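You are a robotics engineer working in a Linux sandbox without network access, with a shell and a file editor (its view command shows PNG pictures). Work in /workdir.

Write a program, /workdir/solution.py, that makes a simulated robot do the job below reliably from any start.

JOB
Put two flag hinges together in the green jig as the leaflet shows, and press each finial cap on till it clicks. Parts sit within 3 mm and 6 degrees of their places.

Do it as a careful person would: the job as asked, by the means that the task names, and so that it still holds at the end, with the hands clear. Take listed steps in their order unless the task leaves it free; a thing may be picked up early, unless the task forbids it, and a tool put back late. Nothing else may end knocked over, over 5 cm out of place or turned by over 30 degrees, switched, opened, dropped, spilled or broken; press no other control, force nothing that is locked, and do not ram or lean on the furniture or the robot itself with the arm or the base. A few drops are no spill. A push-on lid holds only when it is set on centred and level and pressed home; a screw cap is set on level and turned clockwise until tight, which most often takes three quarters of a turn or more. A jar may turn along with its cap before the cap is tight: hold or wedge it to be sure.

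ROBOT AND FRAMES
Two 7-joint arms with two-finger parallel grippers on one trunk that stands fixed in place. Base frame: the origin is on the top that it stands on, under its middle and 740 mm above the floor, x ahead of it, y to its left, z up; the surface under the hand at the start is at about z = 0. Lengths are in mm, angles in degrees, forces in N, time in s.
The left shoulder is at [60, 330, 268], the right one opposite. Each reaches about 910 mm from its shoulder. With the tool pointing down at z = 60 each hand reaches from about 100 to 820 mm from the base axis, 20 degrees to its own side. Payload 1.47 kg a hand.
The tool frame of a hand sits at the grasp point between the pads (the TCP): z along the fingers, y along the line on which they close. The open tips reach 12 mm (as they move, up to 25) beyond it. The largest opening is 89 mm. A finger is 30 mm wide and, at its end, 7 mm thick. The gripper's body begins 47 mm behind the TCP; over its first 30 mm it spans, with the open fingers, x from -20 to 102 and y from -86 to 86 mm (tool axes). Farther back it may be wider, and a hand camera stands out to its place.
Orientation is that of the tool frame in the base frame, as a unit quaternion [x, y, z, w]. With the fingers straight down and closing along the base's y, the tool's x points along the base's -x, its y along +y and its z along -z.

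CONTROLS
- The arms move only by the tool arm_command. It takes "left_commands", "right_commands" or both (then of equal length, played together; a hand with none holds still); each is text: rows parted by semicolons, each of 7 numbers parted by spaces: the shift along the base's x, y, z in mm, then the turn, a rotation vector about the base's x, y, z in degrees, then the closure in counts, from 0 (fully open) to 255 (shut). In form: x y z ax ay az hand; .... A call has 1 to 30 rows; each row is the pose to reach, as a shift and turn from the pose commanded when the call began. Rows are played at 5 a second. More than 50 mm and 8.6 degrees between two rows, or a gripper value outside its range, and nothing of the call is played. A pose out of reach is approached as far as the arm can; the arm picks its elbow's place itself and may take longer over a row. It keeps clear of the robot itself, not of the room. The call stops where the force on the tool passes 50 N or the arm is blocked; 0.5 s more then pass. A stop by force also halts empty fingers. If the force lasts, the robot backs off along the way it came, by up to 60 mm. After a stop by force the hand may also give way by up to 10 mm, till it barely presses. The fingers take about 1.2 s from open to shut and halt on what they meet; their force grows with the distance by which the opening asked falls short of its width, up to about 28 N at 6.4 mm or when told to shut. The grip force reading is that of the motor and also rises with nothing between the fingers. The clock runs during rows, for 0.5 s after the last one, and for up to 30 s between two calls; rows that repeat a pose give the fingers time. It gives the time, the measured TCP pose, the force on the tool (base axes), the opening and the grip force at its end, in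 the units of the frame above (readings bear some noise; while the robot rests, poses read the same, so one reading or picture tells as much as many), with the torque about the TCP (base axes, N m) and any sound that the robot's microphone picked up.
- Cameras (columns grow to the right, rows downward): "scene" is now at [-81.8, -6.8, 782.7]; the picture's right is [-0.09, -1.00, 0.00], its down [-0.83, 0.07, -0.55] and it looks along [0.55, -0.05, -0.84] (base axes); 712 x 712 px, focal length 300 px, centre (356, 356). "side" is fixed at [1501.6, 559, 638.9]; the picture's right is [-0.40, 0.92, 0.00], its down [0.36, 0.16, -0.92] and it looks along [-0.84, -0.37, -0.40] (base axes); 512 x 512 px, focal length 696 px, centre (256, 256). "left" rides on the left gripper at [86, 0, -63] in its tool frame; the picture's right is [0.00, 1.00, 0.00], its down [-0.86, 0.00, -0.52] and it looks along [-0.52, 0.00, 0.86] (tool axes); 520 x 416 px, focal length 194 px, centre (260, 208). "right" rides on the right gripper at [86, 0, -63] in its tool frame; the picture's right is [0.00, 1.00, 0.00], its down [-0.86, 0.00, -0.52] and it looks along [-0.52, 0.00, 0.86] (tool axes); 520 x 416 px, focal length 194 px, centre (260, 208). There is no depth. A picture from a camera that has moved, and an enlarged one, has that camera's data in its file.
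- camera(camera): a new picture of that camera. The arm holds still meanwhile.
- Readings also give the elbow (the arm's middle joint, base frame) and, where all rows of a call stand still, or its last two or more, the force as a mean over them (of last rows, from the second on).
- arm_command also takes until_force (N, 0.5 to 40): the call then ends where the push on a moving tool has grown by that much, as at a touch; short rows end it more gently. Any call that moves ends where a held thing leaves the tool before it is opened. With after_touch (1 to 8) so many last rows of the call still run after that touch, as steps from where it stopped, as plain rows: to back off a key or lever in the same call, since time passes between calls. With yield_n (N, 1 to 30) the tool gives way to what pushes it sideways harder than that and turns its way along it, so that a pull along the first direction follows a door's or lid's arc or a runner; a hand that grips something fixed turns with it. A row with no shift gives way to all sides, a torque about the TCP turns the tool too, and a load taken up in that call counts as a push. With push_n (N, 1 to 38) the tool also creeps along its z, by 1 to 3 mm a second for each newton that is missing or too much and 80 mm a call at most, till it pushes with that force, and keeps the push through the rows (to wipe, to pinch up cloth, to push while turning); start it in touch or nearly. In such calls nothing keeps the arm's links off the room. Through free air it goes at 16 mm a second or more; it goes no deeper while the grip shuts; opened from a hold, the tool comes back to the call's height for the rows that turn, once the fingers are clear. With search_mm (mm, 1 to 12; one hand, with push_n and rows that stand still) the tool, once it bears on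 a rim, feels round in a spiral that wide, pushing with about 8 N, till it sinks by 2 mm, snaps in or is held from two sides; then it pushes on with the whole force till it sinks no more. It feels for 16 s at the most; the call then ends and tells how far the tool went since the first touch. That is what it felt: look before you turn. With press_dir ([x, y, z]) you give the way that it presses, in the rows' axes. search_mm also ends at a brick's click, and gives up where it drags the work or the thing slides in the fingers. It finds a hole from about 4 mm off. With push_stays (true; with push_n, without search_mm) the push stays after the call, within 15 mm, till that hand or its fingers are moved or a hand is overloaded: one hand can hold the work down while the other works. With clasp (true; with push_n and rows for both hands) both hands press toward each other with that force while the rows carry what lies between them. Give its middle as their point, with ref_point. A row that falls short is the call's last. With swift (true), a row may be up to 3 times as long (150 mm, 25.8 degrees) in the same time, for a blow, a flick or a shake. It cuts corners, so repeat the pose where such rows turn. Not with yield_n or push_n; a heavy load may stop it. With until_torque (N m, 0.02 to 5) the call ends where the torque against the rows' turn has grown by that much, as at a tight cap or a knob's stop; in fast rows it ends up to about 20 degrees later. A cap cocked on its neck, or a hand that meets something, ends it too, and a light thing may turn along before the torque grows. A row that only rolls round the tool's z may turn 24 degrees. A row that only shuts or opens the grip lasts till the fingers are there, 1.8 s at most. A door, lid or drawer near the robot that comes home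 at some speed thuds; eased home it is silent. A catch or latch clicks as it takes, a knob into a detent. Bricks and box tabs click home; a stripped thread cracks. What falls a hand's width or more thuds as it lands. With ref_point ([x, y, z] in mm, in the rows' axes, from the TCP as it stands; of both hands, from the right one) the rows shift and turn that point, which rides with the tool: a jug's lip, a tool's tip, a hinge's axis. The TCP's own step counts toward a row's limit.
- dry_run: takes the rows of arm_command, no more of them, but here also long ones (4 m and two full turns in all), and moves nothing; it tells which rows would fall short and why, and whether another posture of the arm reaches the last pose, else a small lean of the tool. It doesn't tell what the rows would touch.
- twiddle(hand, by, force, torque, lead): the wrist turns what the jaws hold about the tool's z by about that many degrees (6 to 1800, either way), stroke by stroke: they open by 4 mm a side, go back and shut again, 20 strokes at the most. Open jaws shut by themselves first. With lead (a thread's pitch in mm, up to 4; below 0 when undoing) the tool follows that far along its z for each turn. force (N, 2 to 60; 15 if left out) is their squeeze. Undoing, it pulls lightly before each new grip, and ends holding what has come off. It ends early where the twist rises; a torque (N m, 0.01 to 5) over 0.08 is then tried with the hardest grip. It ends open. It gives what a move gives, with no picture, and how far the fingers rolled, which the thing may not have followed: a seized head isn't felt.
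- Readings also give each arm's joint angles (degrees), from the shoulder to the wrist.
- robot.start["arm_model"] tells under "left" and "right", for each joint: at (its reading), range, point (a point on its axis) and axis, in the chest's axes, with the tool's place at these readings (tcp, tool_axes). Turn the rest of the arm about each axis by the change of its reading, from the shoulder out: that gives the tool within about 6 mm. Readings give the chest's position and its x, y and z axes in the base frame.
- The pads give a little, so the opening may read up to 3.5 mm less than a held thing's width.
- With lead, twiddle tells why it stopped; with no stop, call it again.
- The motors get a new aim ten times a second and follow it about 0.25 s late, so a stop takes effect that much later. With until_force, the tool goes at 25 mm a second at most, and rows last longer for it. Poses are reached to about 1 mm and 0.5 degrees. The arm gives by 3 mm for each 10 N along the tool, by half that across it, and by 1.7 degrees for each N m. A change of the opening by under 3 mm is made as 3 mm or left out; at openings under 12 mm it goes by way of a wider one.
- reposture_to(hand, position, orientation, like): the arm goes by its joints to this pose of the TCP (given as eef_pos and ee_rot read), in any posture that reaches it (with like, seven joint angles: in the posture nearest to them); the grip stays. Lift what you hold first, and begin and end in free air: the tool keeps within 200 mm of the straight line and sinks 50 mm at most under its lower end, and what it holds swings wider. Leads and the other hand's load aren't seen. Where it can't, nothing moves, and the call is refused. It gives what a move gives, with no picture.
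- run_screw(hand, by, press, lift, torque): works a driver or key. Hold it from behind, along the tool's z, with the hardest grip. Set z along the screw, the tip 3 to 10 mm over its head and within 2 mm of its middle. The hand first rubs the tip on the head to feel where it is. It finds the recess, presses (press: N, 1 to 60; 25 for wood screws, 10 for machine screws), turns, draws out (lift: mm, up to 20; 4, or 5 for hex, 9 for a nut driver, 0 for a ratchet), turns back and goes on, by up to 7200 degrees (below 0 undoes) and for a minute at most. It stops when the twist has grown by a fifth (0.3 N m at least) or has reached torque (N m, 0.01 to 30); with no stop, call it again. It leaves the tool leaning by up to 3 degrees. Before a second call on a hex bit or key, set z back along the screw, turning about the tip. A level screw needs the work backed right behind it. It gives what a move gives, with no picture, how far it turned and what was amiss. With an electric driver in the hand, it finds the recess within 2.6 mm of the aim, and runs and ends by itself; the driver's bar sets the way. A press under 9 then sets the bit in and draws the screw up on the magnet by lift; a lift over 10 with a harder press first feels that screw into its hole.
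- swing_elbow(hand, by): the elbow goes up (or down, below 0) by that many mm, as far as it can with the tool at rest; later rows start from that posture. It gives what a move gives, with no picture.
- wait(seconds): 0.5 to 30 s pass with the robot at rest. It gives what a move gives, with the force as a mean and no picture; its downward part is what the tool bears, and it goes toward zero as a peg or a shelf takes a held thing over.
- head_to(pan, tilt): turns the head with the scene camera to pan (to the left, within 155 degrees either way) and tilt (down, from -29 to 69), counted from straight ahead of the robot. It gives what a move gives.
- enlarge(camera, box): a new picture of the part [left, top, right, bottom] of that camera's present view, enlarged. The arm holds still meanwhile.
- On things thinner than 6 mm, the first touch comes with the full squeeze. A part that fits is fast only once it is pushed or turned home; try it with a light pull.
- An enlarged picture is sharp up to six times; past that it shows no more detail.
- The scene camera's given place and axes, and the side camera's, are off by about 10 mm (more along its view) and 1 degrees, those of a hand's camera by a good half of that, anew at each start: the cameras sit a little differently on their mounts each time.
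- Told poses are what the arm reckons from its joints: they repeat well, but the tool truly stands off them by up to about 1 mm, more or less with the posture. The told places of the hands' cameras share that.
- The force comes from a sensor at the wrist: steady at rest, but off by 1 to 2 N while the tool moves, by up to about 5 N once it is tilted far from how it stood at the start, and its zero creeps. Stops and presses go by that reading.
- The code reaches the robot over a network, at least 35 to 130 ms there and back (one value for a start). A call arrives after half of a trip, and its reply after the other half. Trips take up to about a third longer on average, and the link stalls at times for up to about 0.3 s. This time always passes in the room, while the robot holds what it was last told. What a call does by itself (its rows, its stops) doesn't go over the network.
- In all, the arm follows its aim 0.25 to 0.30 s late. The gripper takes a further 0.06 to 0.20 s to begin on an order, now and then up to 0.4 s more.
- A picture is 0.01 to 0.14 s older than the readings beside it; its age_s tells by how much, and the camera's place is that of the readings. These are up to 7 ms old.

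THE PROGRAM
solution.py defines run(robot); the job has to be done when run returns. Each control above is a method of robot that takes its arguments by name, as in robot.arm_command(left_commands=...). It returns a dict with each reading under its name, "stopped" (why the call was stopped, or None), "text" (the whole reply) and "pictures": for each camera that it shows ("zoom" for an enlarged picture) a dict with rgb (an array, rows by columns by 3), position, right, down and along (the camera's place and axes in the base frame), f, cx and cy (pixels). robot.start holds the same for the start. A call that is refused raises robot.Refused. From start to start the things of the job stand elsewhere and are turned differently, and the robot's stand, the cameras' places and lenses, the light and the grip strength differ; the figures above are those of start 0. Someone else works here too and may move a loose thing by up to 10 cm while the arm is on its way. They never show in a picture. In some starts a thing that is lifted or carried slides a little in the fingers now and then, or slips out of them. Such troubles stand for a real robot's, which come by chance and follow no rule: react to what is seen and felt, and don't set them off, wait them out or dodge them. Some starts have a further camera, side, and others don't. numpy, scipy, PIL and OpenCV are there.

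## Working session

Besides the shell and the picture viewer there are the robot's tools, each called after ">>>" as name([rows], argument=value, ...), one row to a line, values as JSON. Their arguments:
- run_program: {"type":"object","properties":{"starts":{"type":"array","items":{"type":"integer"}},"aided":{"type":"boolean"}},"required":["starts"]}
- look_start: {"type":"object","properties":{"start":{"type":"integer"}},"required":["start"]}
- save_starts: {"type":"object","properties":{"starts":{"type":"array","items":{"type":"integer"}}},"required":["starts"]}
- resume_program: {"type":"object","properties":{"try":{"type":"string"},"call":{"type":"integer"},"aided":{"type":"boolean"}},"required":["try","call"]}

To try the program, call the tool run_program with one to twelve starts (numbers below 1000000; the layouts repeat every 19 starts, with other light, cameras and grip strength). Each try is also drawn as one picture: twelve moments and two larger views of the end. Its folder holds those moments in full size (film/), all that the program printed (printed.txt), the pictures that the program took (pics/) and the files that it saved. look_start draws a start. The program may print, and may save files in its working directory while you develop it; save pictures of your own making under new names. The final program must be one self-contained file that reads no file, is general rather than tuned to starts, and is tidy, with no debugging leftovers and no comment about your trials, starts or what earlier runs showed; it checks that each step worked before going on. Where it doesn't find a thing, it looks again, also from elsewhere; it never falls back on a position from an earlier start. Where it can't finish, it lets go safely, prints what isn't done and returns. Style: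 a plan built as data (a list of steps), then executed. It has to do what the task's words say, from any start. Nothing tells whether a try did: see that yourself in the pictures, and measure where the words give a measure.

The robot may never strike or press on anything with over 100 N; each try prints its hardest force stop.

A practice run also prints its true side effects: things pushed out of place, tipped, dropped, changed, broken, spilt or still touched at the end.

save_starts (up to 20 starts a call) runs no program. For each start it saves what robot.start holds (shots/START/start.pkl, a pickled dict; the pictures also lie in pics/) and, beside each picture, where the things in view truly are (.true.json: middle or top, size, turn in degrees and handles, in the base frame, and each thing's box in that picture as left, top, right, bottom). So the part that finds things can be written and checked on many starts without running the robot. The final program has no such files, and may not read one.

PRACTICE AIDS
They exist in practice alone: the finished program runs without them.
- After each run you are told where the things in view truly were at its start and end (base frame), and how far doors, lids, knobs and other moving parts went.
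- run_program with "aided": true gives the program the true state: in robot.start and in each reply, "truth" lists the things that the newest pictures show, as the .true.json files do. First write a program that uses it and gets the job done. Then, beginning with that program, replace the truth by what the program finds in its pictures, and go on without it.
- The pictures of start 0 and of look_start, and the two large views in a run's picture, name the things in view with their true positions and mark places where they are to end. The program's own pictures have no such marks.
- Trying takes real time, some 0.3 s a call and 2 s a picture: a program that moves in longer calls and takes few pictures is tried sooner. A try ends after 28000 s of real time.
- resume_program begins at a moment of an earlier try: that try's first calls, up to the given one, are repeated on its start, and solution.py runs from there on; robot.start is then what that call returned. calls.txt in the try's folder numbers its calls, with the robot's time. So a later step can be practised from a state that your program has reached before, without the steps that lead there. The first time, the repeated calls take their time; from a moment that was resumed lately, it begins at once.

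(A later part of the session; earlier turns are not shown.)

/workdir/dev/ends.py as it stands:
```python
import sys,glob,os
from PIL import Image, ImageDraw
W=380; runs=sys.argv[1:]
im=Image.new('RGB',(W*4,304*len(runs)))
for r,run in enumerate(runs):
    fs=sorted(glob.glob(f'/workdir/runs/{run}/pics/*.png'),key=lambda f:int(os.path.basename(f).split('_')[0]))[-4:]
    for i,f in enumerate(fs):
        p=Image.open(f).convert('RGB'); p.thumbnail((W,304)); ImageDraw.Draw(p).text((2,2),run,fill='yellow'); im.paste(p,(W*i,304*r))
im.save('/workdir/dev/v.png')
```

>>> run_program(starts=[128,129,131,134,135,145])

```text
start 128: the program ran to its end; ended at 912 s after 424 calls; force stops 0; side effects: none; picture: runs/044_start128/film.png
truly, at the start (base frame, mm): headed hinge pin middle [107.0, 72.0, 60.0], turned -85.0 degrees; flag leaf middle [203.0, 607.0, 32.0], turned 89.0 degrees; flag leaf middle [377.0, 430.0, 20.0], turned -130.0 degrees; red thrust ring middle [370.0, -50.0, 4.0], turned -150.0 degrees; brass washer middle [115.0, -30.0, 28.0], turned -85.0 degrees; headed hinge pin middle [111.0, 22.0, 60.0], turned -85.0 degrees; flag leaf middle [280.0, 721.0, 6.0], turned 119.0 degrees; flag leaf middle [263.0, 571.0, 32.0], turned -50.0 degrees; red thrust ring middle [205.0, 140.0, 4.0], turned 70.0 degrees; brass washer middle [119.0, -78.0, 28.0], turned -85.0 degrees; black finial cap middle [257.0, 196.0, 26.0], turned 38.0 degrees; black finial cap middle [218.0, 195.0, 9.0], turned 20.0 degrees; wooden leaf board middle [229.0, 572.0, 13.0], turned -94.0 degrees; flag hinge pair leaflet middle [539.0, 263.0, 133.0], turned -89.0 degrees; wooden pin board middle [147.0, 3.0, 17.0], turned -85.0 degrees
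truly, at the end (base frame, mm): headed hinge pin middle [275.0, 368.0, 64.0], turned -83.0 degrees; flag leaf middle [275.0, 209.0, 38.0], turned -90.0 degrees; flag leaf middle [275.0, 345.0, 86.0], turned -90.0 degrees; red thrust ring middle [275.0, 232.0, 62.0], turned 88.0 degrees; brass washer middle [275.0, 368.0, 108.0], turned -87.0 degrees; headed hinge pin middle [275.0, 233.0, 64.0], turned -81.0 degrees; flag leaf middle [275.0, 256.0, 86.0], turned 90.0 degrees; flag leaf middle [275.0, 392.0, 38.0], turned 90.0 degrees; red thrust ring middle [275.0, 369.0, 62.0], turned 127.0 degrees; brass washer middle [275.0, 232.0, 108.0], turned -56.0 degrees; black finial cap middle [275.0, 368.0, 125.0], turned 104.0 degrees; black finial cap middle [275.0, 233.0, 125.0], turned -20.0 degrees
Both hinges are together and capped.

start 129: the program ran to its end; ended at 1861 s after 737 calls; force stops 0; side effects: none; picture: runs/044_start129/film.png
truly, at the start (base frame, mm): headed hinge pin middle [214.0, 142.0, 60.0], turned -124.0 degrees; flag leaf middle [724.0, 460.0, 20.0], turned -80.0 degrees; flag leaf middle [337.0, 457.0, 6.0], turned -55.0 degrees; red thrust ring middle [231.0, 59.0, 20.0], turned 58.0 degrees; brass washer middle [157.0, 57.0, 28.0], turned -124.0 degrees; headed hinge pin middle [186.0, 100.0, 60.0], turned -124.0 degrees; flag leaf middle [439.0, 601.0, 26.0], turned 110.0 degrees; flag leaf middle [545.0, 275.0, 20.0], turned 49.0 degrees; red thrust ring middle [201.0, 25.0, 20.0], turned 54.0 degrees; brass washer middle [130.0, 17.0, 28.0], turned -124.0 degrees; black finial cap middle [141.0, -80.0, 9.0], turned 9.0 degrees; black finial cap middle [75.0, 141.0, 9.0], turned 162.0 degrees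; wooden pin board middle [203.0, 62.0, 17.0], turned -124.0 degrees; wooden leaf board middle [458.0, 498.0, 13.0], turned -161.0 degrees; flag hinge pair leaflet middle [591.0, 76.0, 133.0], turned -146.0 degrees
truly, at the end (base frame, mm): headed hinge pin middle [420.0, 313.0, 64.0], turned -19.0 degrees; flag leaf middle [404.0, 297.0, 86.0], turned -135.0 degrees; flag leaf middle [340.0, 233.0, 86.0], turned 46.0 degrees; red thrust ring middle [420.0, 313.0, 62.0], turned 150.0 degrees; headed hinge pin middle [324.0, 217.0, 64.0], turned -79.0 degrees; flag leaf middle [307.0, 200.0, 38.0], turned -135.0 degrees; flag leaf middle [437.0, 330.0, 38.0], turned 45.0 degrees; red thrust ring middle [324.0, 217.0, 62.0], turned 122.0 degrees; brass washer middle [324.0, 217.0, 108.0], turned 160.0 degrees; black finial cap middle [420.0, 313.0, 125.0], turned -62.0 degrees; black finial cap middle [324.0, 217.0, 125.0], turned -81.0 degrees
Trying to put the pin of hinge 2 in its place: the pin has slipped out of the fingers.
Trying to put the pin of hinge 2 in its place: the pin is not seen where it was.
Trying to put the pin of hinge 2 in its place: the pin has slipped out of the fingers.
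Trying to put the cap of hinge 2 in its place: the right arm stopped on its way: stopped (right hand): the held thing left the tool; the commanded pose is now the measured one.
Both hinges are together and capped.

start 131: the program ran to its end; ended at 970 s after 490 calls; force stops 0; side effects: none; picture: runs/044_start131/film.png
truly, at the start (base frame, mm): headed hinge pin middle [609.0, 359.0, 60.0], turned 36.0 degrees; flag leaf middle [114.0, 72.0, 20.0], turned 145.0 degrees; flag leaf middle [92.0, -58.0, 20.0], turned 45.0 degrees; red thrust ring middle [788.0, 347.0, 4.0], turned -65.0 degrees; brass washer middle [691.0, 418.0, 28.0], turned 36.0 degrees; headed hinge pin middle [649.0, 388.0, 60.0], turned 36.0 degrees; flag leaf middle [256.0, -140.0, 20.0], turned 22.0 degrees; flag leaf middle [213.0, 108.0, 6.0], turned -129.0 degrees; red thrust ring middle [517.0, 337.0, 4.0], turned -99.0 degrees; brass washer middle [730.0, 447.0, 28.0], turned 36.0 degrees; black finial cap middle [638.0, 263.0, 9.0], turned 23.0 degrees; black finial cap middle [493.0, 482.0, 9.0], turned 83.0 degrees; flag hinge pair leaflet middle [331.0, 472.0, 133.0], turned 52.0 degrees; wooden pin board middle [646.0, 429.0, 17.0], turned 36.0 degrees; wooden leaf board middle [251.0, 14.0, 13.0], turned 48.0 degrees
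truly, at the end (base frame, mm): headed hinge pin middle [490.0, 243.0, 64.0], turned 23.0 degrees; flag leaf middle [474.0, 226.0, 86.0], turned -135.0 degrees; flag leaf middle [377.0, 130.0, 38.0], turned -135.0 degrees; red thrust ring middle [394.0, 147.0, 62.0], turned -95.0 degrees; brass washer middle [490.0, 243.0, 108.0], turned -38.0 degrees; headed hinge pin middle [394.0, 147.0, 64.0], turned -5.0 degrees; flag leaf middle [507.0, 259.0, 38.0], turned 45.0 degrees; flag leaf middle [411.0, 163.0, 86.0], turned 44.0 degrees; red thrust ring middle [491.0, 243.0, 62.0], turned -52.0 degrees; brass washer middle [394.0, 147.0, 108.0], turned -40.0 degrees; black finial cap middle [490.0, 243.0, 125.0], turned -146.0 degrees; black finial cap middle [394.0, 147.0, 125.0], turned 152.0 degrees; flag hinge pair leaflet middle [332.0, 472.0, 133.0], turned 52.0 degrees
Trying to put the upper leaf of hinge 2 in its place: the leaf has slipped out of the fingers.
Trying to put the cap of hinge 2 in its place: the cap has slipped out of the fingers.
Both hinges are together and capped.

start 134: the program ran to its end; ended at 1401 s after 489 calls; force stops 0; side effects: none; picture: runs/044_start134/film.png
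truly, at the start (base frame, mm): headed hinge pin middle [612.0, 298.0, 60.0], turned 6.0 degrees; flag leaf middle [167.0, 87.0, 29.0], turned -43.0 degrees; flag leaf middle [251.0, -76.0, 26.0], turned -69.0 degrees; red thrust ring middle [632.0, 519.0, 4.0], turned -152.0 degrees; brass washer middle [713.0, 309.0, 28.0], turned 6.0 degrees; headed hinge pin middle [662.0, 303.0, 60.0], turned 6.0 degrees; flag leaf middle [190.0, -128.0, 20.0], turned 162.0 degrees; flag leaf middle [125.0, -70.0, 20.0], turned 176.0 degrees; red thrust ring middle [457.0, 306.0, 4.0], turned -4.0 degrees; brass washer middle [761.0, 314.0, 28.0], turned 6.0 degrees; black finial cap middle [690.0, 346.0, 25.0], turned 159.0 degrees; black finial cap middle [585.0, 192.0, 9.0], turned 97.0 degrees; flag hinge pair leaflet middle [349.0, 420.0, 133.0], turned 46.0 degrees; wooden leaf board middle [233.0, 30.0, 13.0], turned 29.0 degrees; wooden pin board middle [680.0, 340.0, 17.0], turned 6.0 degrees
truly, at the end (base frame, mm): headed hinge pin middle [490.0, 242.0, 64.0], turned 8.0 degrees; flag leaf middle [507.0, 259.0, 38.0], turned 45.0 degrees; flag leaf middle [377.0, 130.0, 38.0], turned -135.0 degrees; red thrust ring middle [393.0, 147.0, 62.0], turned -139.0 degrees; brass washer middle [394.0, 147.0, 108.0], turned -157.0 degrees; headed hinge pin middle [394.0, 147.0, 64.0], turned -26.0 degrees; flag leaf middle [411.0, 163.0, 86.0], turned 44.0 degrees; flag leaf middle [473.0, 225.0, 86.0], turned -135.0 degrees; red thrust ring middle [490.0, 242.0, 62.0], turned -75.0 degrees; brass washer middle [490.0, 242.0, 108.0], turned 35.0 degrees; black finial cap middle [490.0, 242.0, 125.0], turned 130.0 degrees; black finial cap middle [394.0, 147.0, 125.0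], turned 7.0 degrees; flag hinge pair leaflet middle [349.0, 420.0, 133.0], turned 46.0 degrees
Trying to put the washer of hinge 1 in its place: the left arm stopped on its way: stopped (left hand): the held thing left the tool; the commanded pose is now the measured one.
Both hinges are together and capped.

start 135: the program ran to its end; ended at 1033 s after 466 calls; force stops 0; side effects: none; picture: runs/044_start135/film.png
truly, at the start (base frame, mm): headed hinge pin middle [227.0, 65.0, 60.0], turned -117.0 degrees; flag leaf middle [219.0, 719.0, 20.0], turned -141.0 degrees; flag leaf middle [380.0, 582.0, 20.0], turned 36.0 degrees; red thrust ring middle [395.0, 388.0, 4.0], turned -49.0 degrees; brass washer middle [181.0, -26.0, 28.0], turned -117.0 degrees; headed hinge pin middle [204.0, 20.0, 60.0], turned -117.0 degrees; flag leaf middle [146.0, 266.0, 20.0], turned -128.0 degrees; flag leaf middle [214.0, 341.0, 20.0], turned -90.0 degrees; red thrust ring middle [333.0, 375.0, 4.0], turned -73.0 degrees; brass washer middle [159.0, -69.0, 28.0], turned -117.0 degrees; black finial cap middle [178.0, 211.0, 9.0], turned 37.0 degrees; black finial cap middle [167.0, 146.0, 9.0], turned 160.0 degrees; wooden leaf board middle [275.0, 580.0, 13.0], turned -90.0 degrees; wooden pin board middle [225.0, -15.0, 17.0], turned -117.0 degrees; flag hinge pair leaflet middle [552.0, 229.0, 133.0], turned -90.0 degrees
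truly, at the end (base frame, mm): headed hinge pin middle [275.0, 231.0, 64.0], turned 52.0 degrees; flag leaf middle [275.0, 208.0, 38.0], turned -90.0 degrees; flag leaf middle [275.0, 391.0, 38.0], turned 90.0 degrees; red thrust ring middle [275.0, 367.0, 62.0], turned -120.0 degrees; brass washer middle [275.0, 367.0, 108.0], turned -148.0 degrees; headed hinge pin middle [275.0, 368.0, 64.0], turned -22.0 degrees; flag leaf middle [275.0, 255.0, 86.0], turned 90.0 degrees; flag leaf middle [275.0, 344.0, 86.0], turned -90.0 degrees; red thrust ring middle [275.0, 231.0, 62.0], turned -119.0 degrees; brass washer middle [275.0, 231.0, 108.0], turned 122.0 degrees; black finial cap middle [275.0, 231.0, 125.0], turned -29.0 degrees; black finial cap middle [275.0, 368.0, 125.0], turned -46.0 degrees
Trying to put the pin of hinge 1 in its place: the pin has slipped out of the fingers.
Trying to put the upper leaf of hinge 1 in its place: the leaf has slipped out of the fingers.
Both hinges are together and capped.

start 145: the program ran to its end; ended at 1034 s after 488 calls; force stops 0; side effects: none; picture: runs/044_start145/film.png
truly, at the start (base frame, mm): headed hinge pin middle [153.0, 194.0, 60.0], turned -130.0 degrees; flag leaf middle [480.0, 607.0, 20.0], turned -94.0 degrees; flag leaf middle [491.0, 477.0, 32.0], turned -143.0 degrees; red thrust ring middle [282.0, 423.0, 4.0], turned -70.0 degrees; brass washer middle [88.0, 115.0, 28.0], turned -130.0 degrees; headed hinge pin middle [121.0, 155.0, 60.0], turned -130.0 degrees; flag leaf middle [601.0, 612.0, 20.0], turned 114.0 degrees; flag leaf middle [638.0, 432.0, 20.0], turned -143.0 degrees; red thrust ring middle [67.0, 157.0, 11.0], turned -5.0 degrees; brass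 washer middle [57.0, 78.0, 28.0], turned -130.0 degrees; black finial cap middle [417.0, 207.0, 9.0], turned 166.0 degrees; black finial cap middle [181.0, -48.0, 9.0], turned -20.0 degrees; flag hinge pair leaflet middle [567.0, 145.0, 133.0], turned -129.0 degrees; wooden leaf board middle [515.0, 504.0, 13.0], turned -129.0 degrees
truly, at the end (base frame, mm): headed hinge pin middle [383.0, 348.0, 64.0], turned 109.0 degrees; flag leaf middle [271.0, 236.0, 38.0], turned -135.0 degrees; flag leaf middle [400.0, 365.0, 38.0], turned 45.0 degrees; red thrust ring middle [383.0, 348.0, 62.0], turned -77.0 degrees; brass washer middle [383.0, 348.0, 108.0], turned 95.0 degrees; headed hinge pin middle [288.0, 253.0, 64.0], turned -92.0 degrees; flag leaf middle [304.0, 269.0, 86.0], turned 45.0 degrees; flag leaf middle [367.0, 331.0, 86.0], turned -134.0 degrees; red thrust ring middle [288.0, 253.0, 62.0], turned -90.0 degrees; brass washer middle [287.0, 253.0, 108.0], turned -145.0 degrees; black finial cap middle [383.0, 348.0, 125.0], turned -42.0 degrees; black finial cap middle [288.0, 253.0, 125.0], turned -55.0 degrees
Trying to put the pin of hinge 1 in its place: the right arm stopped on its way: it fell short.
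Both hinges are together and capped.
```

```bash
cd /workdir && cmp solution.py runs/044_start129/solution.py && cmp solution.py runs/043_start123/solution.py && echo "same file as tried"; python3 dev/lint.py; grep -nEi "truth|pickle|\bopen\(|debug|todo|start [0-9]|trial" solution.py; grep -n "print(" solution.py; grep -cE "slipped out|left the tool" runs/04[34]_*/printed.txt; cat runs/04[34]_*/printed.txt | grep -vE "slipped out|left the tool" | sed 's/.*place: //' | sort | uniq -c; python3 dev/ends.py 044_start129
```

```text
same file as tried
UNUSED def __str__
1790:        trial, before = jig.placed(jig.at), arm.mount.error
1791:        fit(views, {trial: ON_TOP_NEARLY}, self.bench.all(LEAFLET), {arm.mount: SWIVEL},
1793:        if agreement(views, trial, self.bench.all(LEAFLET)) < 0.45:
1796:            jig.at = level_poses(np.array([[*trial.at[:2, 3], heading(trial.at[:, 0])]]))[0]
2790:            print(f"Trying to {step.title}: {trouble}.")
2801:    print("\n".join(f"Not done: {step.title}." for step in steps) or "Both hinges are together and capped.")
runs/043_start123/printed.txt:2
runs/043_start124/printed.txt:0
runs/043_start125/printed.txt:1
runs/043_start127/printed.txt:0
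runs/043_start132/printed.txt:2
runs/043_start137/printed.txt:3
runs/044_start128/printed.txt:0
runs/044_start129/printed.txt:3
runs/044_start131/printed.txt:2
runs/044_start134/printed.txt:1
runs/044_start135/printed.txt:2
runs/044_start145/printed.txt:0
     12 Both hinges are together and capped.
      1 the fingers did not close on the washer.
      1 the pin is not seen where it was.
      2 the right arm stopped on its way: it fell short.
      2 the right arm stopped on its way: the robot refused the move.
```

View /workdir/dev/v.png

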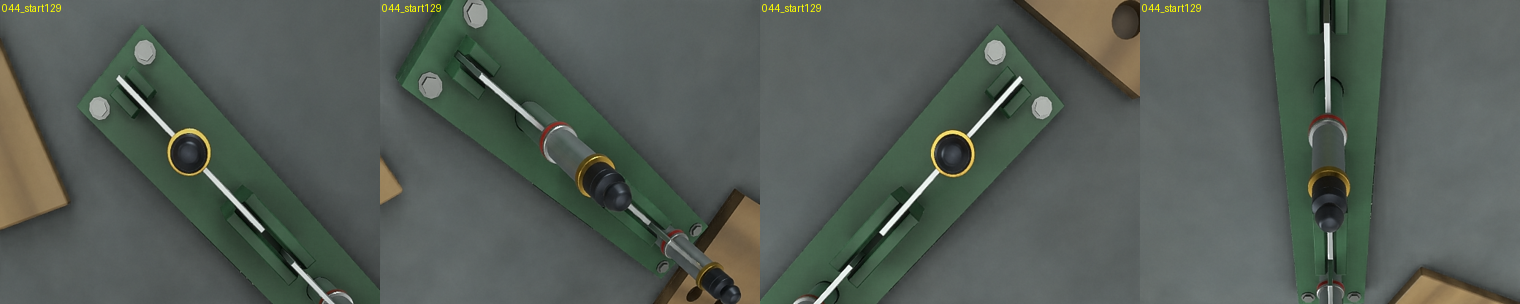

